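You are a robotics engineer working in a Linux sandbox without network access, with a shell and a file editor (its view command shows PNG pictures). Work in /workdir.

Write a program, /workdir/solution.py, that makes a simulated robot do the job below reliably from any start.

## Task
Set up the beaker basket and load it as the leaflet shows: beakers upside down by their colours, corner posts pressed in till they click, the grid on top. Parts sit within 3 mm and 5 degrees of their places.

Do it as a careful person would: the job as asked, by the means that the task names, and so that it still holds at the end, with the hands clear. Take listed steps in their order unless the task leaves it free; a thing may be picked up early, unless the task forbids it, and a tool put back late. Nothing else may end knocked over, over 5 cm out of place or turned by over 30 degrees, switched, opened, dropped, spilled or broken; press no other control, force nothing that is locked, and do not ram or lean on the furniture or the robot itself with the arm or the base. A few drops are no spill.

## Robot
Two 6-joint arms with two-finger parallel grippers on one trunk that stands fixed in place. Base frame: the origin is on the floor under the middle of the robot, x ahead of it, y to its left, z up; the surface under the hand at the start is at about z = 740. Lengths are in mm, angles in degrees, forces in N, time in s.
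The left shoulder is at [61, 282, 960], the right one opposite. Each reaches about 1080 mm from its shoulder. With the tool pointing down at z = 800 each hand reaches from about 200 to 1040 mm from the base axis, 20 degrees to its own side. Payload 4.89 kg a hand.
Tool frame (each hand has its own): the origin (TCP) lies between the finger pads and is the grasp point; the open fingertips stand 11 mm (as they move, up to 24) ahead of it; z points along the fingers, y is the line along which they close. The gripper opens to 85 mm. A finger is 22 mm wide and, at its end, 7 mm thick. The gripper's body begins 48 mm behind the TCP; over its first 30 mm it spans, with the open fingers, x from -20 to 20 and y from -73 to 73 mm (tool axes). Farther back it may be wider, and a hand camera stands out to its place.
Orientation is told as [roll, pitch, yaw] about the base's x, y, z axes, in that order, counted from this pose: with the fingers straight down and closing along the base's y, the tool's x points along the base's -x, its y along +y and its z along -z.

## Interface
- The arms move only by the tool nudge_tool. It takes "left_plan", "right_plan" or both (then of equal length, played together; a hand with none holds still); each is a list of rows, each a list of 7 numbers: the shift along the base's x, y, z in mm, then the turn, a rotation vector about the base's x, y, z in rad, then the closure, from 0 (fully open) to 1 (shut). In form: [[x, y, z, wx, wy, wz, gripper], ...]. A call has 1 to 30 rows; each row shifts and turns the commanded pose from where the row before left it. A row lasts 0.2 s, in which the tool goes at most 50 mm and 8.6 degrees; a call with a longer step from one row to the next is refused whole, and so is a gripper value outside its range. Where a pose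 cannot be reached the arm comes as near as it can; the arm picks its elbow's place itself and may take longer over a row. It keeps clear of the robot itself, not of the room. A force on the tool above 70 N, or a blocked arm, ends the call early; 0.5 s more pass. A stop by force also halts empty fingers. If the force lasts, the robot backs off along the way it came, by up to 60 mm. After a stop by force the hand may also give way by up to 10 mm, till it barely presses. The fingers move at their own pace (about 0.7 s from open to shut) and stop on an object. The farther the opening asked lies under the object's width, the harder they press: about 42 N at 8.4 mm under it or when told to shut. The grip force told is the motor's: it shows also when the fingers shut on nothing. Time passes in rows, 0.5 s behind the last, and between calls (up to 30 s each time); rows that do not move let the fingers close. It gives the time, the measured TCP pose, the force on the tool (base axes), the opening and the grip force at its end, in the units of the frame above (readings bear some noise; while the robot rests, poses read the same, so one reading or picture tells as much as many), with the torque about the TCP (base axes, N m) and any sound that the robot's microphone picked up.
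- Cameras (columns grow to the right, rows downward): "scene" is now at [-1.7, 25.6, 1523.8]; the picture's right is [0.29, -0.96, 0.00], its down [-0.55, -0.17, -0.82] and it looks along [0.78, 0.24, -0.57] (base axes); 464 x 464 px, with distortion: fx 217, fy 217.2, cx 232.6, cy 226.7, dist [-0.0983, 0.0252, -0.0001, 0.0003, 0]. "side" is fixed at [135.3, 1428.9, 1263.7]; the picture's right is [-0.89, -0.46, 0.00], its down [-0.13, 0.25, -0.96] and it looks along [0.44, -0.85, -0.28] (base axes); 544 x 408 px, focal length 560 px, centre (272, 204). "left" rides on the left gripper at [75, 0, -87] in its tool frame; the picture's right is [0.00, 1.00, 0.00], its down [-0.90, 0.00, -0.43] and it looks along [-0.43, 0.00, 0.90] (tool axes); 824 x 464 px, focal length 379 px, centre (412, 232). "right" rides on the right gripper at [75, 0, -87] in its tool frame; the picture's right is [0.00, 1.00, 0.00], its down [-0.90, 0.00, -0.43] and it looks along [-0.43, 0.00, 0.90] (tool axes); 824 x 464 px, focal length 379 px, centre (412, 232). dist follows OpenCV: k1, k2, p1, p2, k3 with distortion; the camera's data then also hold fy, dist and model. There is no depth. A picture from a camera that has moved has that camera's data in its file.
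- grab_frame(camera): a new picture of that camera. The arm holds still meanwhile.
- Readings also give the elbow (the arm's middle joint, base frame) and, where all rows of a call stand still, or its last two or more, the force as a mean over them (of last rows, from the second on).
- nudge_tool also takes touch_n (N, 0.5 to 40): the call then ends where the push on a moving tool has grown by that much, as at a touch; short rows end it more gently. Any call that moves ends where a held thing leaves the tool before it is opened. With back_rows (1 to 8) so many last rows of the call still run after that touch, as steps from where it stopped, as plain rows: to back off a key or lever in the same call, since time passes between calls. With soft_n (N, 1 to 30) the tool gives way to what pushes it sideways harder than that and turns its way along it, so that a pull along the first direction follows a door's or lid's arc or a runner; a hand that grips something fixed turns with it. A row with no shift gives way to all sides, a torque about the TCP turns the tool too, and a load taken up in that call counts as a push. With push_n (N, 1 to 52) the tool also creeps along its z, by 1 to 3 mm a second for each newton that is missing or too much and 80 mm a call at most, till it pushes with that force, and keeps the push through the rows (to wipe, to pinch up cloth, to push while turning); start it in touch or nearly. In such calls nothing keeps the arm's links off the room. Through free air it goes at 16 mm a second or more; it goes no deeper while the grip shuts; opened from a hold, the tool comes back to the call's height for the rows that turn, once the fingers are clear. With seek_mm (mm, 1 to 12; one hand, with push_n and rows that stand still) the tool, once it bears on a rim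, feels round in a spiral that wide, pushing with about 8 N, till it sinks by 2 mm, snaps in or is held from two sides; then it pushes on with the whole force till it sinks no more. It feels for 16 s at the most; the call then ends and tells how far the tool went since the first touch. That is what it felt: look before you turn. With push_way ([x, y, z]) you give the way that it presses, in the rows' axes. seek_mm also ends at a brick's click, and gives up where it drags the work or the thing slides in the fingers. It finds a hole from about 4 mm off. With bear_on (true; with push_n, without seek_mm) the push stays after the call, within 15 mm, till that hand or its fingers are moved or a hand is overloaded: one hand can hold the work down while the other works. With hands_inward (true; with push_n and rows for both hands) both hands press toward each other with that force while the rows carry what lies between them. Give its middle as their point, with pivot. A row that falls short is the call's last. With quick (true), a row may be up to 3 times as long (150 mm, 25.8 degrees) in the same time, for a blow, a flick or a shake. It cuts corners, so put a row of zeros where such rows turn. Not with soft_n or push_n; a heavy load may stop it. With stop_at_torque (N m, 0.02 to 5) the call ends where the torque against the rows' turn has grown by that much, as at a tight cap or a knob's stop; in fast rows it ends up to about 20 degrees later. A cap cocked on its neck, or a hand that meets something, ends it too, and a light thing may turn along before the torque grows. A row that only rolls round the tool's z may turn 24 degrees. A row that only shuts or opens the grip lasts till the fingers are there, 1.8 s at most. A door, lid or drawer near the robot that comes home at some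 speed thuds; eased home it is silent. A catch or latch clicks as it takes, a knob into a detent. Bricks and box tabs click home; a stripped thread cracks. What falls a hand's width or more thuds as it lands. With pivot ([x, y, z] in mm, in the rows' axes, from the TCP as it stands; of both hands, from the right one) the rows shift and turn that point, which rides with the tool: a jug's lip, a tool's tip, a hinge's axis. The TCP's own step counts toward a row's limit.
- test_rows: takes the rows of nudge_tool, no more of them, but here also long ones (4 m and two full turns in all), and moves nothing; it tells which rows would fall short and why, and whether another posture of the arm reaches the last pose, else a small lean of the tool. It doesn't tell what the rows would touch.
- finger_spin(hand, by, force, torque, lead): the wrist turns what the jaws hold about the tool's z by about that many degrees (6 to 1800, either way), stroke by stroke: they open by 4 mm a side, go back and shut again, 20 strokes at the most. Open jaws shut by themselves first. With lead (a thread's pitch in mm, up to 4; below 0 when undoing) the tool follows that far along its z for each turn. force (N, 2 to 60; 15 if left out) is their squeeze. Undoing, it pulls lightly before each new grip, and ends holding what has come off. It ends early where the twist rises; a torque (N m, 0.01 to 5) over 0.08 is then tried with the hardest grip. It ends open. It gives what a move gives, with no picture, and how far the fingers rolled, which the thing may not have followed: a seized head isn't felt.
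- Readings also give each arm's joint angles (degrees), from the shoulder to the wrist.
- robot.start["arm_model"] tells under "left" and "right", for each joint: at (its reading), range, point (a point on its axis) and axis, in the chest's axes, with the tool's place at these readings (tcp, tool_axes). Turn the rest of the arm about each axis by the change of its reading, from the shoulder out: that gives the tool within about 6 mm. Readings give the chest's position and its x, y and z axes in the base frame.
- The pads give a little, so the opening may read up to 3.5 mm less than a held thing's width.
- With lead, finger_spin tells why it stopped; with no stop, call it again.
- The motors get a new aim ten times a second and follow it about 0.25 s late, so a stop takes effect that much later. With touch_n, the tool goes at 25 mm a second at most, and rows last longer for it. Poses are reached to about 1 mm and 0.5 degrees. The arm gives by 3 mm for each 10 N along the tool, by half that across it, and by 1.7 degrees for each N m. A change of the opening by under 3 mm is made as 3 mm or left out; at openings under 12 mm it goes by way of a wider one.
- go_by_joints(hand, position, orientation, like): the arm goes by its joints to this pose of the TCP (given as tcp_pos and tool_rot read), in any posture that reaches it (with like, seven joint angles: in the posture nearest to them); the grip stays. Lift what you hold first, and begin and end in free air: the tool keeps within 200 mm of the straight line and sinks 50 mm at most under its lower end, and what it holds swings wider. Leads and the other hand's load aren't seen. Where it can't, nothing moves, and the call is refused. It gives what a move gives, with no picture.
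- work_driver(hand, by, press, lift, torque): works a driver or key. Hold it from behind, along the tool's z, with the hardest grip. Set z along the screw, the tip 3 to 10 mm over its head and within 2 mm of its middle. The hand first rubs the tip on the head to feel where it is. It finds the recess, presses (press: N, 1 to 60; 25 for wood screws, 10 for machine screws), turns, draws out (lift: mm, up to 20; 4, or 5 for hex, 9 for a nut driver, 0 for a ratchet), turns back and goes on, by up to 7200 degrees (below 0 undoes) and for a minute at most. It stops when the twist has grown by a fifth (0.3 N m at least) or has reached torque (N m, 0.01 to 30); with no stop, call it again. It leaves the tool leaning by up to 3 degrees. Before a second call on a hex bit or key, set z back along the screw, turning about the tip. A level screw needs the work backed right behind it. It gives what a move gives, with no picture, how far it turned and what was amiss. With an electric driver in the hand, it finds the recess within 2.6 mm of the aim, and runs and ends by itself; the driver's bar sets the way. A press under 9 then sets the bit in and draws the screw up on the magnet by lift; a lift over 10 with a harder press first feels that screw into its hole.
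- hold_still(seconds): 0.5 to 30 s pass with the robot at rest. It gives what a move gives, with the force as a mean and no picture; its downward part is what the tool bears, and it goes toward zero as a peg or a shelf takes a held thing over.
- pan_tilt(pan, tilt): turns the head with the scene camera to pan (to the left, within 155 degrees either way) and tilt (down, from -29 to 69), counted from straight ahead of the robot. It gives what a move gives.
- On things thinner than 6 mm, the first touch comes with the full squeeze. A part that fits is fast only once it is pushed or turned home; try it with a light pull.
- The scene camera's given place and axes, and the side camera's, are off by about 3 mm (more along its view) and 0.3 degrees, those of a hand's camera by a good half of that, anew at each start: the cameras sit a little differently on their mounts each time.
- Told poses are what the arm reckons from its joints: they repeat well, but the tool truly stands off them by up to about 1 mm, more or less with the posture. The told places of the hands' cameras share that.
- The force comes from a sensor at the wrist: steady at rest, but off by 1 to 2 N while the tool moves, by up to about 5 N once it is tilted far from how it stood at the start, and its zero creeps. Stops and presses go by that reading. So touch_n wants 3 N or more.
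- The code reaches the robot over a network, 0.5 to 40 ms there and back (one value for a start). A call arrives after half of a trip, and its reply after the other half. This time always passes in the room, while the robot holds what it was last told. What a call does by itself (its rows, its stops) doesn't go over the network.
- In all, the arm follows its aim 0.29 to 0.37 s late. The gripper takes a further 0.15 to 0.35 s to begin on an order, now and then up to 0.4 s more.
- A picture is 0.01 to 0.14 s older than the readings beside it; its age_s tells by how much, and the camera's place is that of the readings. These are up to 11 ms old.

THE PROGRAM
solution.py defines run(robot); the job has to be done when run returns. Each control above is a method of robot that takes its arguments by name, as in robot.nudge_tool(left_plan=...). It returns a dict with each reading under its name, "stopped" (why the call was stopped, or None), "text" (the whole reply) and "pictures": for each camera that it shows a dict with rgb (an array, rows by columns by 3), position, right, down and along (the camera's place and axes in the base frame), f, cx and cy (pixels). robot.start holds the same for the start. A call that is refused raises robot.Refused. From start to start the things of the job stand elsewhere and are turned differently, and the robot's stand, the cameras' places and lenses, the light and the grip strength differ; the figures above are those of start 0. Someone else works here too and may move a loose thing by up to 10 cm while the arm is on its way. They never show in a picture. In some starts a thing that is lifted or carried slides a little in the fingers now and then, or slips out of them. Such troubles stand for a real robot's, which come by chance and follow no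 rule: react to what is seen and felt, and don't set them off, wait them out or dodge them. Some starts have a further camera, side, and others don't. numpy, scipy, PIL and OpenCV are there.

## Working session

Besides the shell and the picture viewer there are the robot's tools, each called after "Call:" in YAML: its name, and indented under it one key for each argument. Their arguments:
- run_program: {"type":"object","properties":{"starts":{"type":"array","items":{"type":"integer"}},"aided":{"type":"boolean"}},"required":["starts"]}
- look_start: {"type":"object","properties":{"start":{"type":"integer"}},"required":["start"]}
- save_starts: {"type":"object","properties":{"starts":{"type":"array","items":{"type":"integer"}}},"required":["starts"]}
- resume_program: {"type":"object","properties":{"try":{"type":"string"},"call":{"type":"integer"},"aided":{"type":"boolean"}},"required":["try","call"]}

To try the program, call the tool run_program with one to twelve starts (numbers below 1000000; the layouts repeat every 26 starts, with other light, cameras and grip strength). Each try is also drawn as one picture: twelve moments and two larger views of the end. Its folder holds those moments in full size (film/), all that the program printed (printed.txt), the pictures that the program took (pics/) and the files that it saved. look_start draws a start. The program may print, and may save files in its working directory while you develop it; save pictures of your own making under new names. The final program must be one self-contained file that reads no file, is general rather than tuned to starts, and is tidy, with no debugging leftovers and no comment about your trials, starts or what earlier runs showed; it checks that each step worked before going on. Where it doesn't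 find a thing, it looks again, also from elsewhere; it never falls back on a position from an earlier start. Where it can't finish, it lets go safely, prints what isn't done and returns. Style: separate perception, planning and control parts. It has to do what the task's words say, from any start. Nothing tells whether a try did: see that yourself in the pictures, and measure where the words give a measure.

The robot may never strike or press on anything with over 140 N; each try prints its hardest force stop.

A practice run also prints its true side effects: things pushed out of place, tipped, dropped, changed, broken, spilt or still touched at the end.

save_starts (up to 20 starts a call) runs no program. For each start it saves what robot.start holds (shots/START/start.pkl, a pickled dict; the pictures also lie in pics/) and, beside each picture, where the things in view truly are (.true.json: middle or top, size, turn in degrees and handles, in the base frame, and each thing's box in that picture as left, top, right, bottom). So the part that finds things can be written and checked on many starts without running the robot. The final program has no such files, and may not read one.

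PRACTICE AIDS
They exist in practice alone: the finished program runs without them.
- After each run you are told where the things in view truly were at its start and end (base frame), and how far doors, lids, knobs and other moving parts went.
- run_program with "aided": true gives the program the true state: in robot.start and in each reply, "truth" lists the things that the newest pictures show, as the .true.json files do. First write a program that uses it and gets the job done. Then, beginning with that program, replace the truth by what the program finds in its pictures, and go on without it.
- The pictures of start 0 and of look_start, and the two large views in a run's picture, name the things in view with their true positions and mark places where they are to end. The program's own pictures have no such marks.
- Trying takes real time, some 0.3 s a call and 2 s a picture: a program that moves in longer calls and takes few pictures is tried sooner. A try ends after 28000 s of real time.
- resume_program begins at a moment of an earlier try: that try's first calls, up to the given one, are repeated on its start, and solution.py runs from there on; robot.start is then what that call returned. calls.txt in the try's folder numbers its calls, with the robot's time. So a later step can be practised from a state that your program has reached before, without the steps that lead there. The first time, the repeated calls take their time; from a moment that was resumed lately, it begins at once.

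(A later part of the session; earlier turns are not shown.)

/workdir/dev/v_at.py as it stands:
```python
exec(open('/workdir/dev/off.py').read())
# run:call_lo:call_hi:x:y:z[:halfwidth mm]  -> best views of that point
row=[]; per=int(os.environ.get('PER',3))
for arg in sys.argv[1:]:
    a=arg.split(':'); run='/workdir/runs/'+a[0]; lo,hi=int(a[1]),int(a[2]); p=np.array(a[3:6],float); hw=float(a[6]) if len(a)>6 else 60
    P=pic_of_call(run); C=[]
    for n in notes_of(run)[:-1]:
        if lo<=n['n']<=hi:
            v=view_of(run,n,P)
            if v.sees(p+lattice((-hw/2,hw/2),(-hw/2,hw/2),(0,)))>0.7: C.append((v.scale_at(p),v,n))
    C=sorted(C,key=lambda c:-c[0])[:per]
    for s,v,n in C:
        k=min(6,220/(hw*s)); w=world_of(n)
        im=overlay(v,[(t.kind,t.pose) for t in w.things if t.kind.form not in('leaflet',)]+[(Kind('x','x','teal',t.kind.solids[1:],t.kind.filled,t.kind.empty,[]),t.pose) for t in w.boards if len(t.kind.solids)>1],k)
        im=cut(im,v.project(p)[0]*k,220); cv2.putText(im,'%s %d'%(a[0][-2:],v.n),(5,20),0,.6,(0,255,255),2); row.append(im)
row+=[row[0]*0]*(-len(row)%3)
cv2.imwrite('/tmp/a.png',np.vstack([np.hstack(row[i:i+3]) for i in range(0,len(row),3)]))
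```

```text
                                                                                                                                                                                                                                                                                                                                                                                                                                                                                                                                                                                                                                                                                                                                                                                                                                                                                                                                                                                                                                                                                                                                                                                                                                                                                                                                                                                                                                                                                                                                                                                                                                                                                                                                                                                                                                                                                                                                                                                                                                                                                                                                                                                                                                                                                                                                                                                                                                                                                   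                                                                                                         cpu 229

start 69: the program ran to its end; ended at 1063 s after 469 calls; force stops 0; side effects: none; picture: runs/014_start69/film.png
truly, at the start (base frame, mm): beaker basket middle [823.0, 156.0, 772.0], turned -84.0 degrees; long divider middle [742.0, 466.0, 776.0], turned -82.0 degrees; short divider middle [682.0, 458.0, 776.0], turned -82.0 degrees; short divider middle [688.0, -149.0, 776.0], turned -92.0 degrees; juice beaker middle [940.0, -156.0, 790.0], turned -92.0 degrees; juice beaker middle [851.0, -62.0, 790.0], turned -92.0 degrees; juice beaker middle [842.0, -264.0, 790.0], turned 144.0 degrees; juice beaker middle [932.0, -265.0, 790.0], turned 84.0 degrees; juice beaker middle [848.0, -154.0, 790.0], turned -92.0 degrees; juice beaker middle [943.0, -64.0, 790.0], turned -92.0 degrees; hold-down grid middle [882.0, 484.0, 770.0], turned -82.0 degrees; corner post middle [783.0, -92.0, 757.0], turned 47.0 degrees; corner post middle [789.0, -155.0, 757.0], turned 61.0 degrees; corner post middle [728.0, -230.0, 757.0], turned 83.0 degrees; corner post middle [658.0, -334.0, 749.0], turned 71.0 degrees; beaker basket beaker board middle [823.0, -153.0, 752.0], turned -92.0 degrees
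truly, at the end (base frame, mm): beaker basket middle [822.0, 156.0, 772.0], turned -84.0 degrees; long divider middle [823.0, 156.0, 776.0], turned 96.0 degrees; short divider middle [819.0, 194.0, 776.0], turned -174.0 degrees; short divider middle [826.0, 119.0, 776.0], turned 6.0 degrees; juice beaker middle [792.0, 77.0, 790.0], turned -51.0 degrees; juice beaker middle [862.0, 161.0, 790.0], turned 82.0 degrees; juice beaker middle [868.0, 84.0, 790.0], turned -169.0 degrees; juice beaker middle [853.0, 236.0, 790.0], turned 130.0 degrees; juice beaker middle [784.0, 152.0, 790.0], turned -50.0 degrees; juice beaker middle [777.0, 228.0, 790.0], turned -61.0 degrees; hold-down grid middle [823.0, 156.0, 852.0], turned 96.0 degrees; corner post middle [750.0, 26.0, 822.0], turned -171.0 degrees; corner post middle [895.0, 287.0, 822.0], turned 96.0 degrees; corner post middle [726.0, 270.0, 822.0], turned 38.0 degrees; corner post middle [919.0, 42.0, 822.0], turned 127.0 degrees
                                                                                                                                                                                                                                                                                                                                                                                                                                                                                                                                                                                                                                                                                                                                                                                                                                                                                                                                                                                                                                                                                                                                                                                                                                                                                                                                                                                                                                                     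                                                                                                                                                                                                                                                                                                                                                                                                                                                                                                                                                                                                                                                                                                                                                                                                                                                                                                                                                                                                                                                                                                                                       cpu 206

start 70: the program ran to its end; ended at 1651 s after 693 calls; force stops 0; side effects: none; picture: runs/014_start70/film.png
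truly, at the start (base frame, mm): beaker basket middle [794.0, 170.0, 772.0], turned -90.0 degrees; long divider middle [691.0, 480.0, 776.0], turned -89.0 degrees; short divider middle [631.0, 479.0, 776.0], turned -89.0 degrees; short divider middle [639.0, -161.0, 776.0], turned -87.0 degrees; juice beaker middle [894.0, -161.0, 790.0], turned 13.0 degrees; juice beaker middle [794.0, -60.0, 790.0], turned -87.0 degrees; juice beaker middle [804.0, -244.0, 790.0], turned -87.0 degrees; juice beaker middle [903.0, -254.0, 790.0], turned 36.0 degrees; juice beaker middle [799.0, -152.0, 790.0], turned -87.0 degrees; juice beaker middle [883.0, -73.0, 790.0], turned -140.0 degrees; hold-down grid middle [820.0, 524.0, 770.0], turned -90.0 degrees; corner post middle [731.0, -81.0, 757.0], turned 72.0 degrees; corner post middle [681.0, -169.0, 757.0], turned 75.0 degrees; corner post middle [732.0, -209.0, 757.0], turned -71.0 degrees; corner post middle [621.0, -231.0, 757.0], turned 8.0 degrees; beaker basket grid board middle [766.0, 481.0, 752.0], turned -89.0 degrees
truly, at the end (base frame, mm): beaker basket middle [793.0, 169.0, 772.0], turned -90.0 degrees; long divider middle [792.0, 169.0, 776.0], turned 90.0 degrees; short divider middle [793.0, 207.0, 776.0], turned -180.0 degrees; short divider middle [793.0, 131.0, 776.0], turned 0.0 degrees; juice beaker middle [755.0, 246.0, 790.0], turned 57.0 degrees; juice beaker middle [754.0, 169.0, 790.0], turned -58.0 degrees; juice beaker middle [830.0, 245.0, 790.0], turned -97.0 degrees; juice beaker middle [756.0, 93.0, 790.0], turned 84.0 degrees; juice beaker middle [830.0, 170.0, 790.0], turned -101.0 degrees; juice beaker middle [832.0, 94.0, 790.0], turned -112.0 degrees; hold-down grid middle [820.0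, 524.0, 770.0], turned -90.0 degrees; corner post middle [811.0, 37.0, 749.0], turned -90.0 degrees; corner post middle [878.0, 47.0, 822.0], turned -154.0 degrees; corner post middle [708.0, 46.0, 822.0], turned -81.0 degrees; corner post middle [707.0, 292.0, 822.0], turned 23.0 degrees; beaker basket grid board middle [766.0, 481.0, 752.0], turned -89.0 degrees
                                                                                                                                                                                                                                                                                                                                                                                                                                                                                                                                                                                                                                                                                                                                                                                                                                                                                                                                                                                                                                                                                                                                                                                                                                                                                                                                                                                                                                                                                                                                                                                                                                                                                                                                                                                                                                                                                                                                                                                                                                                                                                                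                                                                                                                                                                                                                                                                                                                                                                                                                                                                            cpu 331

start 71: the program ran to its end; ended at 1223 s after 515 calls; force stops 0; side effects: none; picture: runs/014_start71/film.png
truly, at the start (base frame, mm): beaker basket middle [780.0, 149.0, 772.0], turned -93.0 degrees; long divider middle [693.0, 458.0, 776.0], turned -86.0 degrees; short divider middle [634.0, 455.0, 776.0], turned -86.0 degrees; short divider middle [636.0, -156.0, 776.0], turned -93.0 degrees; juice beaker middle [887.0, -169.0, 790.0], turned -93.0 degrees; juice beaker middle [800.0, -72.0, 790.0], turned -93.0 degrees; juice beaker middle [791.0, -275.0, 790.0], turned 87.0 degrees; juice beaker middle [883.0, -260.0, 790.0], turned -93.0 degrees; juice beaker middle [796.0, -164.0, 790.0], turned -93.0 degrees; juice beaker middle [892.0, -77.0, 790.0], turned -93.0 degrees; hold-down grid middle [866.0, 527.0, 768.0], turned -177.0 degrees; corner post middle [634.0, -55.0, 757.0], turned -2.0 degrees; corner post middle [669.0, -115.0, 757.0], turned -37.0 degrees; corner post middle [732.0, -187.0, 757.0], turned -7.0 degrees; corner post middle [721.0, -259.0, 757.0], turned 44.0 degrees; beaker basket beaker board middle [771.0, -163.0, 752.0], turned -93.0 degrees
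truly, at the end (base frame, mm): beaker basket middle [780.0, 149.0, 772.0], turned -93.0 degrees; long divider middle [780.0, 150.0, 776.0], turned 88.0 degrees; short divider middle [781.0, 188.0, 776.0], turned 177.0 degrees; short divider middle [779.0, 111.0, 776.0], turned -3.0 degrees; juice beaker middle [739.0, 77.0, 790.0], turned -69.0 degrees; juice beaker middle [818.0, 148.0, 790.0], turned -115.0 degrees; juice beaker middle [821.0, 225.0, 790.0], turned 128.0 degrees; juice beaker middle [814.0, 72.0, 790.0], turned -59.0 degrees; juice beaker middle [742.0, 152.0, 790.0], turned -68.0 degrees; juice beaker middle [746.0, 228.0, 790.0], turned -72.0 degrees; hold-down grid middle [780.0, 149.0, 852.0], turned 87.0 degrees; corner post middle [701.0, 276.0, 822.0], turned 12.0 degrees; corner post middle [689.0, 31.0, 822.0], turned -134.0 degrees; corner post middle [871.0, 268.0, 822.0], turned 80.0 degrees; corner post middle [859.0, 23.0, 822.0], turned -178.0 degrees; beaker basket grid board middle [768.0, 463.0, 752.0], turned -86.0 degrees
                                                                                                                                                                                                                                                                                                                                                                                                                                                                                                                                                                                                                                                                                                                                                                                                                                                                                                                                                                                                                                                                                                                                                                                                                                                                                                                                                                      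                                                                                                                                                                                                                                                                                                                                                                                                                                                                                                                                                                                                                                                                                                                                                                                                                                                                                                                                                                                                                                                                                                                                                                                                                      cpu 251

start 72: the program ran to its end; ended at 1126 s after 488 calls; force stops 0; side effects: none; picture: runs/014_start72/film.png
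truly, at the start (base frame, mm): beaker basket middle [799.0, 164.0, 772.0], turned -9.0 degrees; long divider middle [691.0, 454.0, 776.0], turned -83.0 degrees; short divider middle [631.0, 446.0, 776.0], turned -83.0 degrees; short divider middle [635.0, -145.0, 776.0], turned -90.0 degrees; juice beaker middle [887.0, -145.0, 790.0], turned -90.0 degrees; juice beaker middle [745.0, -27.0, 790.0], turned 118.0 degrees; juice beaker middle [763.0, -239.0, 790.0], turned 60.0 degrees; juice beaker middle [931.0, -258.0, 790.0], turned -79.0 degrees; juice beaker middle [795.0, -145.0, 790.0], turned -90.0 degrees; juice beaker middle [887.0, -53.0, 790.0], turned -90.0 degrees; hold-down grid middle [855.0, 530.0, 768.0], turned 97.0 degrees; corner post middle [683.0, -42.0, 757.0], turned -8.0 degrees; corner post middle [703.0, -146.0, 757.0], turned 51.0 degrees; corner post middle [673.0, -185.0, 757.0], turned -36.0 degrees; corner post middle [695.0, -280.0, 757.0], turned 71.0 degrees; beaker basket beaker board middle [770.0, -145.0, 752.0], turned -90.0 degrees
truly, at the end (base frame, mm): beaker basket middle [799.0, 164.0, 772.0], turned -9.0 degrees; long divider middle [798.0, 164.0, 776.0], turned 171.0 degrees; short divider middle [761.0, 170.0, 776.0], turned 81.0 degrees; short divider middle [836.0, 158.0, 776.0], turned -99.0 degrees; juice beaker middle [867.0, 114.0, 790.0], turned -66.0 degrees; juice beaker middle [805.0, 202.0, 790.0], turned 179.0 degrees; juice beaker middle [730.0, 214.0, 790.0], turned 92.0 degrees; juice beaker middle [880.0, 190.0, 790.0], turned -40.0 degrees; juice beaker middle [793.0, 127.0, 790.0], turned -65.0 degrees; juice beaker middle [717.0, 139.0, 790.0], turned -71.0 degrees; hold-down grid middle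 [798.0, 164.0, 852.0], turned -9.0 degrees; corner post middle [691.0, 268.0, 822.0], turned 32.0 degrees; corner post middle [934.0, 229.0, 822.0], turned 106.0 degrees; corner post middle [664.0, 100.0, 822.0], turned -24.0 degrees; corner post middle [907.0, 61.0, 822.0], turned 174.0 degrees; beaker basket grid board middle [765.0, 464.0, 752.0], turned -83.0 degrees
                                                                                                                                                                                                                                                                                                                                                                                                                                                                                                                                                                                                                                                                                                                                                                                                                                                                                                                                                                                                                                                                                                                                                                                                                                                                                                                                                                                                                                                                                                                                                                                                                                                                                                                                                                                                                                                                                                                                                                                                                                                                                                         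                                                                                                                                                                                                                                                                                                                                                                                                                                                                                   cpu 232

start 73: the program ran to its end; ended at 1178 s after 510 calls; force stops 0; side effects: none; picture: runs/014_start73/film.png
truly, at the start (base frame, mm): beaker basket middle [796.0, 219.0, 772.0], turned -85.0 degrees; long divider middle [691.0, 540.0, 776.0], turned -91.0 degrees; short divider middle [631.0, 541.0, 776.0], turned -91.0 degrees; short divider middle [635.0, -95.0, 776.0], turned -90.0 degrees; juice beaker middle [887.0, -95.0, 790.0], turned -90.0 degrees; juice beaker middle [795.0, -3.0, 790.0], turned -90.0 degrees; juice beaker middle [846.0, -216.0, 790.0], turned -1.0 degrees; juice beaker middle [955.0, -179.0, 787.0], turned -25.0 degrees; juice beaker middle [795.0, -95.0, 790.0], turned -90.0 degrees; juice beaker middle [879.0, -22.0, 790.0], turned -87.0 degrees; hold-down grid middle [832.0, 538.0, 770.0], turned -91.0 degrees; corner post middle [683.0, 85.0, 749.0], turned -109.0 degrees; corner post middle [691.0, -93.0, 757.0], turned 57.0 degrees; corner post middle [672.0, -138.0, 757.0], turned 2.0 degrees; corner post middle [702.0, -200.0, 783.0], turned -90.0 degrees; beaker basket beaker board middle [770.0, -95.0, 752.0], turned -90.0 degrees
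truly, at the end (base frame, mm): beaker basket middle [797.0, 219.0, 772.0], turned -84.0 degrees; long divider middle [797.0, 218.0, 776.0], turned 96.0 degrees; short divider middle [793.0, 256.0, 776.0], turned -174.0 degrees; short divider middle [801.0, 181.0, 776.0], turned 6.0 degrees; juice beaker middle [842.0, 146.0, 790.0], turned -53.0 degrees; juice beaker middle [835.0, 222.0, 790.0], turned -100.0 degrees; juice beaker middle [766.0, 139.0, 790.0], turned 47.0 degrees; juice beaker middle [752.0, 290.0, 790.0], turned -7.0 degrees; juice beaker middle [759.0, 215.0, 790.0], turned -100.0 degrees; juice beaker middle [828.0, 297.0, 790.0], turned -104.0 degrees; hold-down grid middle [797.0, 219.0, 852.0], turned 96.0 degrees; corner post middle [700.0, 333.0, 822.0], turned -99.0 degrees; corner post middle [724.0, 88.0, 822.0], turned -73.0 degrees; corner post middle [870.0, 349.0, 822.0], turned 108.0 degrees; corner post middle [893.0, 104.0, 822.0], turned 117.0 degrees; beaker basket grid board middle [766.0, 539.0, 752.0], turned -91.0 degrees
                                                                                                                                                                                                                                                                                                                                                                                                                                                                                                                                                                                                                                                                                                                                                                                                                                                                                                                                                                                                                                                                                                                                                                                                                                                                                                                                                                   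                                                                                                                                                                                                                                                                                                                                                                                                                                                                                                                                                                                                                                                                                                                                                                                                                                                                                                                                                                                                                                                                                                                                                                                                                         cpu 229

start 74: the program ran to its end; ended at 1086 s after 475 calls; force stops 0; side effects: none; picture: runs/014_start74/film.png
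truly, at the start (base frame, mm): beaker basket middle [762.0, 313.0, 772.0], turned 162.0 degrees; long divider middle [692.0, 628.0, 776.0], turned -86.0 degrees; short divider middle [632.0, 624.0, 776.0], turned -86.0 degrees; short divider middle [635.0, 5.0, 776.0], turned -90.0 degrees; juice beaker middle [887.0, 5.0, 790.0], turned -90.0 degrees; juice beaker middle [761.0, 96.0, 790.0], turned 53.0 degrees; juice beaker middle [799.0, -132.0, 790.0], turned 85.0 degrees; juice beaker middle [925.0, -88.0, 790.0], turned 82.0 degrees; juice beaker middle [795.0, 5.0, 790.0], turned -90.0 degrees; juice beaker middle [916.0, 109.0, 790.0], turned 88.0 degrees; hold-down grid middle [832.0, 637.0, 770.0], turned -86.0 degrees; corner post middle [647.0, 107.0, 757.0], turned -43.0 degrees; corner post middle [729.0, 29.0, 757.0], turned -50.0 degrees; corner post middle [673.0, -55.0, 757.0], turned -17.0 degrees; corner post middle [610.0, -205.0, 749.0], turned -119.0 degrees; beaker basket beaker board middle [770.0, 5.0, 752.0], turned -90.0 degrees
truly, at the end (base frame, mm): beaker basket middle [763.0, 313.0, 772.0], turned 162.0 degrees; long divider middle [763.0, 313.0, 776.0], turned 162.0 degrees; short divider middle [800.0, 301.0, 776.0], turned -108.0 degrees; short divider middle [728.0, 325.0, 776.0], turned 72.0 degrees; juice beaker middle [680.0, 301.0, 790.0], turned -41.0 degrees; juice beaker middle [752.0, 277.0, 790.0], turned 87.0 degrees; juice beaker middle [847.0, 325.0, 790.0], turned 145.0 degrees; juice beaker middle [703.0, 372.0, 790.0], turned 131.0 degrees; juice beaker middle [775.0, 349.0, 790.0], turned -52.0 degrees; juice beaker middle [824.0, 253.0, 790.0], turned 119.0 degrees; hold-down grid middle [764.0, 313.0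, 852.0], turned 162.0 degrees; corner post middle [673.0, 432.0, 822.0], turned -157.0 degrees; corner post middle [906.0, 355.0, 822.0], turned 74.0 degrees; corner post middle [620.0, 270.0, 822.0], turned -120.0 degrees; corner post middle [854.0, 194.0, 822.0], turned -21.0 degrees; beaker basket grid board middle [767.0, 633.0, 752.0], turned -86.0 degrees
                                                                                                                                                                                                                                                                                                                                                                                                                                                                                                                                                                                                                                                                                                                                                                                                                                                                                                                                                                                                                                                                                                                                                                                                                                                                                                                                                                                                                                                                                                                                                                                                                                                                                                                                                                                                                                                                                                                                                                                                                                                                                                                   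                                                                                                                                                                                                                                                                                                                                                                                                                                                                         cpu 187

start 75: the program ran to its end; ended at 1125 s after 483 calls; force stops 0; side effects: none; picture: runs/014_start75/film.png
truly, at the start (base frame, mm): beaker basket middle [828.0, 172.0, 772.0], turned -98.0 degrees; long divider middle [752.0, 482.0, 776.0], turned -91.0 degrees; short divider middle [692.0, 484.0, 776.0], turned -91.0 degrees; short divider middle [685.0, -145.0, 776.0], turned -90.0 degrees; juice beaker middle [967.0, -145.0, 790.0], turned -160.0 degrees; juice beaker middle [846.0, -43.0, 790.0], turned 125.0 degrees; juice beaker middle [812.0, -242.0, 790.0], turned -79.0 degrees; juice beaker middle [970.0, -261.0, 790.0], turned -157.0 degrees; juice beaker middle [845.0, -145.0, 790.0], turned -90.0 degrees; juice beaker middle [943.0, -27.0, 790.0], turned -116.0 degrees; hold-down grid middle [893.0, 479.0, 770.0], turned -91.0 degrees; corner post middle [776.0, -40.0, 757.0], turned -1.0 degrees; corner post middle [784.0, -111.0, 757.0], turned -54.0 degrees; corner post middle [727.0, -133.0, 757.0], turned 108.0 degrees; corner post middle [753.0, -331.0, 749.0], turned 103.0 degrees; beaker basket beaker board middle [820.0, -145.0, 752.0], turned -90.0 degrees
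truly, at the end (base frame, mm): beaker basket middle [830.0, 173.0, 772.0], turned -98.0 degrees; long divider middle [830.0, 173.0, 776.0], turned 82.0 degrees; short divider middle [834.0, 211.0, 776.0], turned 172.0 degrees; short divider middle [825.0, 135.0, 776.0], turned -8.0 degrees; juice beaker middle [803.0, 254.0, 790.0], turned -134.0 degrees; juice beaker middle [868.0, 168.0, 790.0], turned -177.0 degrees; juice beaker middle [782.0, 104.0, 790.0], turned -45.0 degrees; juice beaker middle [856.0, 92.0, 790.0], turned -126.0 degrees; juice beaker middle [792.0, 179.0, 790.0], turned -60.0 degrees; juice beaker middle [878.0, 243.0, 790.0], turned -61.0 degrees; hold-down grid middle [831.0, 172.0, 852.0], turned 82.0 degrees; corner post middle [763.0, 307.0, 822.0], turned 74.0 degrees; corner post middle [931.0, 283.0, 822.0], turned 167.0 degrees; corner post middle [728.0, 63.0, 822.0], turned 180.0 degrees; corner post middle [896.0, 39.0, 822.0], turned -32.0 degrees
                                                                                                                                                                                                                                                                                                                                                                                                                                                                                                                                                                                                                                                                                                                                                                                                                                                                                                                                                                                                                                                                                                                                                                                                                                                                                                                                                                                                                                                 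                                                                                                                                                                                                                                                                                                                                                                                                                                                                                                                                                                                                                                                                                                                                                                                                                                                                                                                                                                                                                                                                                                                                           cpu 224

start 76: the program ran to its end; ended at 1075 s after 465 calls; force stops 0; side effects: none; picture: runs/014_start76/film.png
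truly, at the start (base frame, mm): beaker basket middle [834.0, 245.0, 772.0], turned -85.0 degrees; long divider middle [693.0, 567.0, 776.0], turned -86.0 degrees; short divider middle [633.0, 563.0, 776.0], turned -86.0 degrees; short divider middle [635.0, -69.0, 776.0], turned -89.0 degrees; juice beaker middle [907.0, -53.0, 790.0], turned -144.0 degrees; juice beaker middle [794.0, 26.0, 790.0], turned -89.0 degrees; juice beaker middle [797.0, -158.0, 790.0], turned -89.0 degrees; juice beaker middle [889.0, -157.0, 790.0], turned -89.0 degrees; juice beaker middle [795.0, -66.0, 790.0], turned -89.0 degrees; juice beaker middle [893.0, 41.0, 790.0], turned -164.0 degrees; hold-down grid middle [834.0, 577.0, 770.0], turned -86.0 degrees; corner post middle [671.0, 19.0, 757.0], turned 18.0 degrees; corner post middle [726.0, -56.0, 757.0], turned 178.0 degrees; corner post middle [687.0, -116.0, 757.0], turned 56.0 degrees; corner post middle [627.0, -177.0, 757.0], turned 161.0 degrees; beaker basket beaker board middle [770.0, -67.0, 752.0], turned -89.0 degrees
truly, at the end (base frame, mm): beaker basket middle [836.0, 246.0, 772.0], turned -85.0 degrees; long divider middle [836.0, 245.0, 776.0], turned 95.0 degrees; short divider middle [833.0, 283.0, 776.0], turned -175.0 degrees; short divider middle [839.0, 207.0, 776.0], turned 5.0 degrees; juice beaker middle [805.0, 166.0, 790.0], turned -110.0 degrees; juice beaker middle [874.0, 249.0, 790.0], turned -104.0 degrees; juice beaker middle [792.0, 318.0, 790.0], turned -7.0 degrees; juice beaker middle [881.0, 173.0, 790.0], turned -53.0 degrees; juice beaker middle [798.0, 242.0, 790.0], turned -103.0 degrees; juice beaker middle [868.0, 324.0, 790.0], turned -102.0 degrees; hold-down grid middle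 [837.0, 245.0, 852.0], turned 95.0 degrees; corner post middle [741.0, 361.0, 822.0], turned 176.0 degrees; corner post middle [911.0, 375.0, 822.0], turned 158.0 degrees; corner post middle [761.0, 116.0, 822.0], turned 156.0 degrees; corner post middle [931.0, 130.0, 822.0], turned -170.0 degrees; beaker basket grid board middle [768.0, 572.0, 752.0], turned -86.0 degrees
                                                                                                                                                                                                                                                                                                                                                                                                                                                                                                                                                                                                                                                                                                                                                                                                                                                                                                                                                                                                                                                                                                                                                                                                                                                                                                                                                                                                                                                                                                                                                                                                                                                                                                                                                                                                                                                                                                                                                                                                                                                                                                      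                                                                                                                                                                                                                                                                                                                                                                                                                                                                                      cpu 205

start 77: the program ran to its end; ended at 1161 s after 498 calls; force stops 0; side effects: none; picture: runs/014_start77/film.png
truly, at the start (base frame, mm): beaker basket middle [819.0, 119.0, 772.0], turned -90.0 degrees; long divider middle [695.0, 431.0, 776.0], turned -91.0 degrees; short divider middle [635.0, 432.0, 776.0], turned -91.0 degrees; short divider middle [636.0, -203.0, 776.0], turned -88.0 degrees; juice beaker middle [906.0, -202.0, 790.0], turned -142.0 degrees; juice beaker middle [792.0, -106.0, 790.0], turned -88.0 degrees; juice beaker middle [763.0, -294.0, 790.0], turned 3.0 degrees; juice beaker middle [933.0, -305.0, 790.0], turned 42.0 degrees; juice beaker middle [795.0, -197.0, 790.0], turned -88.0 degrees; juice beaker middle [884.0, -102.0, 790.0], turned -88.0 degrees; hold-down grid middle [828.0, 462.0, 770.0], turned 97.0 degrees; corner post middle [730.0, -121.0, 757.0], turned 3.0 degrees; corner post middle [672.0, -167.0, 757.0], turned 12.0 degrees; corner post middle [725.0, -224.0, 757.0], turned -24.0 degrees; corner post middle [667.0, -313.0, 757.0], turned 37.0 degrees; beaker basket beaker board middle [770.0, -198.0, 752.0], turned -88.0 degrees
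truly, at the end (base frame, mm): beaker basket middle [820.0, 121.0, 772.0], turned -90.0 degrees; long divider middle [820.0, 121.0, 776.0], turned 90.0 degrees; short divider middle [819.0, 159.0, 776.0], turned -180.0 degrees; short divider middle [820.0, 83.0, 776.0], turned 0.0 degrees; juice beaker middle [859.0, 46.0, 790.0], turned -99.0 degrees; juice beaker middle [782.0, 121.0, 790.0], turned -54.0 degrees; juice beaker middle [782.0, 45.0, 790.0], turned 49.0 degrees; juice beaker middle [782.0, 197.0, 790.0], turned 85.0 degrees; juice beaker middle [858.0, 121.0, 790.0], turned -50.0 degrees; juice beaker middle [858.0, 197.0, 790.0], turned -107.0 degrees; hold-down grid middle [820.0, 121.0, 852.0], turned -90.0 degrees; corner post middle [905.0, -2.0, 822.0], turned -175.0 degrees; corner post middle [735.0, -3.0, 822.0], turned 173.0 degrees; corner post middle [905.0, 244.0, 822.0], turned -166.0 degrees; corner post middle [735.0, 243.0, 822.0], turned -162.0 degrees; beaker basket grid board middle [770.0, 430.0, 752.0], turned -91.0 degrees
                                                                                                                                                                                                                                                                                                                                                                                                                                                                                                                                                                                                                                                                                                                                                                                                                                                                                                                                                                                                                                                                                                                                                                                                                                                                                                                                                                     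                                                                                                                                                                                                                                                                                                                                                                                                                                                                                                                                                                                                                                                                                                                                                                                                                                                                                                                                                                                                                                                                                                                                                                                                                       cpu 244
```

```bash
cd /workdir; python3 dev/rep.py 014; tail -30 runs/014_start70/printed.txt | cut -c1-150
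```

```text
== /014_start66 long 0.0 short 0.8 juice 1.2 corne 0.8 hold- 0.5 | ['The basket is set up and loaded.']
    137 measure_hold 2 red beaker slid 1.0 1.2 q0.97 (true-est -0.1 -1.1 -0.6 y0.0 t-1.3) 
    181 measure_hold 2 red beaker slid 1.2 1.1 q0.97 (true-est -1.0 -1.0 -0.6 y0.0 t-0.7) 
    343 measure_hold 2 corner post slid 1.9 0.1 q0.63 (true-est -0.4 -0.6 -1.5 y0.0 t-0.1) 
== /014_start67 long 1.0 short 1.2 juice 1.5 corne 1.0 hold- 1.1 | ['The basket is set up and loaded.']
    63 misplaced True d5.1 a0.0 long divider q1.18 (true-est 4.5 2.4 -0.3 y0.3 t-0.0) free q1.19 
     # 87 ['stopped in row 5 (left hand): the held thing left the tool; the commanded pose is now the measured one'] 
    Trouble: the part slipped out of the fingers. 
     # 483 ['stopped in row 6 (left hand): the held thing left the tool; the commanded pose is now the measured one'] 
    Trouble: the part slipped out of the fingers. 
== /014_start68 long 0.0 short 1.0 juice 1.4 corne 0.0 hold- 1.1 | ['The basket is set up and loaded.']
    58 measure_hold 2 long divider slid 1.8 0.1 q1.03 (true-est -0.7 1.8 -0.6 y-0.2 t-0.2) 
    481 measure_hold 2 hold-down grid slid 2.3 0.4 q0.97 (true-est -0.5 1.0 -1.3 y-0.2 t0.6) 
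== /014_start69 long 1.0 short 1.0 juice 2.4 corne 1.5 hold- 1.1 | ['The basket is set up and loaded.']
     # 134 ['stopped in row 6 (right hand): the held thing left the tool; the commanded pose is now the measured one'] 
    Trouble: the part slipped out of the fingers. 
    179 is_still_there False d0.0 red beaker q0.00 (true-est -56.3 27.3 -0.5 y0.0 t-0.0) 
    261 measure_hold 2 red beaker slid 3.9 1.4 q0.65 (true-est -0.2 0.5 -0.4 y0.0 t-0.3) 
    313 measure_hold 2 corner post slid 1.8 3.8 q0.32 (true-est 0.2 -0.5 0.3 y0.0 t0.4) 
    380 measure_hold 2 corner post slid 2.2 0.5 q1.06 (true-est 0.0 0.3 -1.3 y0.0 t0.4) 
    455 measure_hold 2 hold-down grid slid 6.2 0.1 q0.14 (true-est 0.6 0.2 -0.6 y0.2 t-0.3) 
== /014_start70 long 1.0 short 0.0 juice 1.4 corne 171.0 hold- 365.5 | ['Not done: corner post, hold-down grid.']
     # 279 ['stopped in row 11 (right hand): the held thing left the tool; the commanded pose is now the measured one'] 
    Trouble: the part slipped out of the fingers. 
    435 transfer NONE x30
    440 transfer NONE x30
    Trouble: no post was found that can be taken. x15
    Trouble: no post was found that can be taken. x15
== /014_start71 long 1.0 short 1.4 juice 2.3 corne 1.4 hold- 0.5 | ['The basket is set up and loaded.']
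     # 154 ['stopped in row 5 (right hand): the held thing left the tool; the commanded pose is now the measured one'] 
    Trouble: the part slipped out of the fingers. 
    307 measure_hold 2 corner post slid 2.4 4.2 q0.21 (true-est 0.1 -0.5 0.1 y0.0 t-0.2) x3
    339 measure_hold 2 corner post slid 2.0 1.4 q0.62 (true-est -0.2 -0.3 1.1 y0.0 t1.4) x3
== /014_start72 long 1.0 short 0.5 juice 1.3 corne 0.8 hold- 1.1 | ['The basket is set up and loaded.']
    275 measure_hold 2 corner post slid 1.7 0.0 q0.32 (true-est -0.2 0.2 -0.4 y0.0 t-0.3) x3
    330 measure_hold 2 corner post slid 2.7 0.8 q0.29 (true-est 0.2 -1.5 0.0 y0.0 t0.4) x3
== /014_start73 long 1.0 short 0.8 juice 1.9 corne 2.1 hold- 0.5 | ['The basket is set up and loaded.']
    238 is_still_there False d0.0 red beaker q0.00 (true-est 45.0 -90.1 -5.2 y0.0 t-11.0) 
    243 locate right False red beaker q0.00 (true-est 45.0 -90.1 -5.2 y0.0 t-11.0) 
== /014_start74 long 0.0 short 1.2 juice 1.2 corne 0.9 hold- 1.1 | ['The basket is set up and loaded.']
    57 measure_hold 2 long divider slid 5.8 0.2 q0.37 (true-est -0.7 0.4 -0.2 y-0.4 t-0.2) 
    91 transfer NONE 
    102 locate left False short divider q0.39 (true-est -350.4 100.4 34.0 y-7.4 t-90.0) 
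    102 transfer NONE 
    232 measure_hold 2 red beaker slid 6.2 0.8 q0.43 (true-est -0.0 -0.1 -0.5 y0.0 t0.4) 
== /014_start75 long 0.0 short 1.3 juice 1.1 corne 1.1 hold- 1.5 | ['The basket is set up and loaded.']
    469 measure_hold 2 hold-down grid slid 1.5 0.3 q0.97 (true-est -0.0 -1.2 -0.3 y0.4 t-0.4) 
== /014_start76 long 1.0 short 1.2 juice 1.3 corne 1.4 hold- 1.5 | ['The basket is set up and loaded.']
    339 measure_hold 2 corner post slid 1.8 0.5 q0.73 (true-est 0.3 -0.9 -0.9 y0.0 t-0.6) 
== /014_start77 long 0.0 short 1.0 juice 1.4 corne 1.0 hold- 0.5 | ['The basket is set up and loaded.']
    58 measure_hold 2 long divider slid 4.0 0.2 q0.31 (true-est 0.6 -0.9 -0.0 y-0.4 t0.4) 
     # 453 ['heard: thud', 'stopped in row 7 (left hand): the held thing left the tool; the commanded pose is now the measured one'] 
    Trouble: the part slipped out of the fingers. 
616 transfer NONE
620 locate left True corner post q1.00 (true-est 0.4 0.6 0.0 y0.0 t-0.0)
620 transfer NONE
Trouble: no post was found that can be taken.
626 track_basket 3 basket q0.89 (true-est 0.4 0.0 0.0 y-0.3 t-0.0)
634 look_around [708.6  45.5 822. ] lacking []
634 transfer NONE
638 locate left True corner post q0.97 (true-est 0.6 0.7 0.0 y0.0 t0.0)
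638 transfer NONE
Trouble: no post was found that can be taken.
644 track_basket 3 basket q0.89 (true-est 0.4 0.1 0.0 y-0.3 t-0.0)
652 look_around [708.6  45.5 822. ] lacking []
652 transfer NONE
656 locate left True corner post q1.00 (true-est 0.6 0.8 0.0 y0.0 t-0.0)
656 transfer NONE
Trouble: no post was found that can be taken.
662 track_basket 3 basket q0.89 (true-est 0.4 -0.0 0.0 y-0.3 t-0.0)
670 look_around [708.6  45.5 822. ] lacking []
670 transfer NONE
674 locate left True corner post q0.96 (true-est 0.5 0.6 0.0 y0.0 t-0.0)
674 transfer NONE
Trouble: no post was found that can be taken.
680 track_basket 3 basket q0.89 (true-est 0.4 0.1 0.0 y-0.2 t-0.0)
688 look_around [708.6  45.5 822. ] lacking []
688 transfer NONE
692 locate left True corner post q0.95 (true-est 0.4 0.7 0.0 y0.0 t0.0)
692 transfer NONE
Trouble: no post was found that can be taken.
Not done: corner post, hold-down grid.
                                                                                                                                                      
```

```bash
cd /workdir; export OMP_NUM_THREADS=1; python3 dev/v_at.py 014_start70:430:460:811:37:749:110 013_start60:60:70:794:489:765:150
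```

```text
(no output)
```

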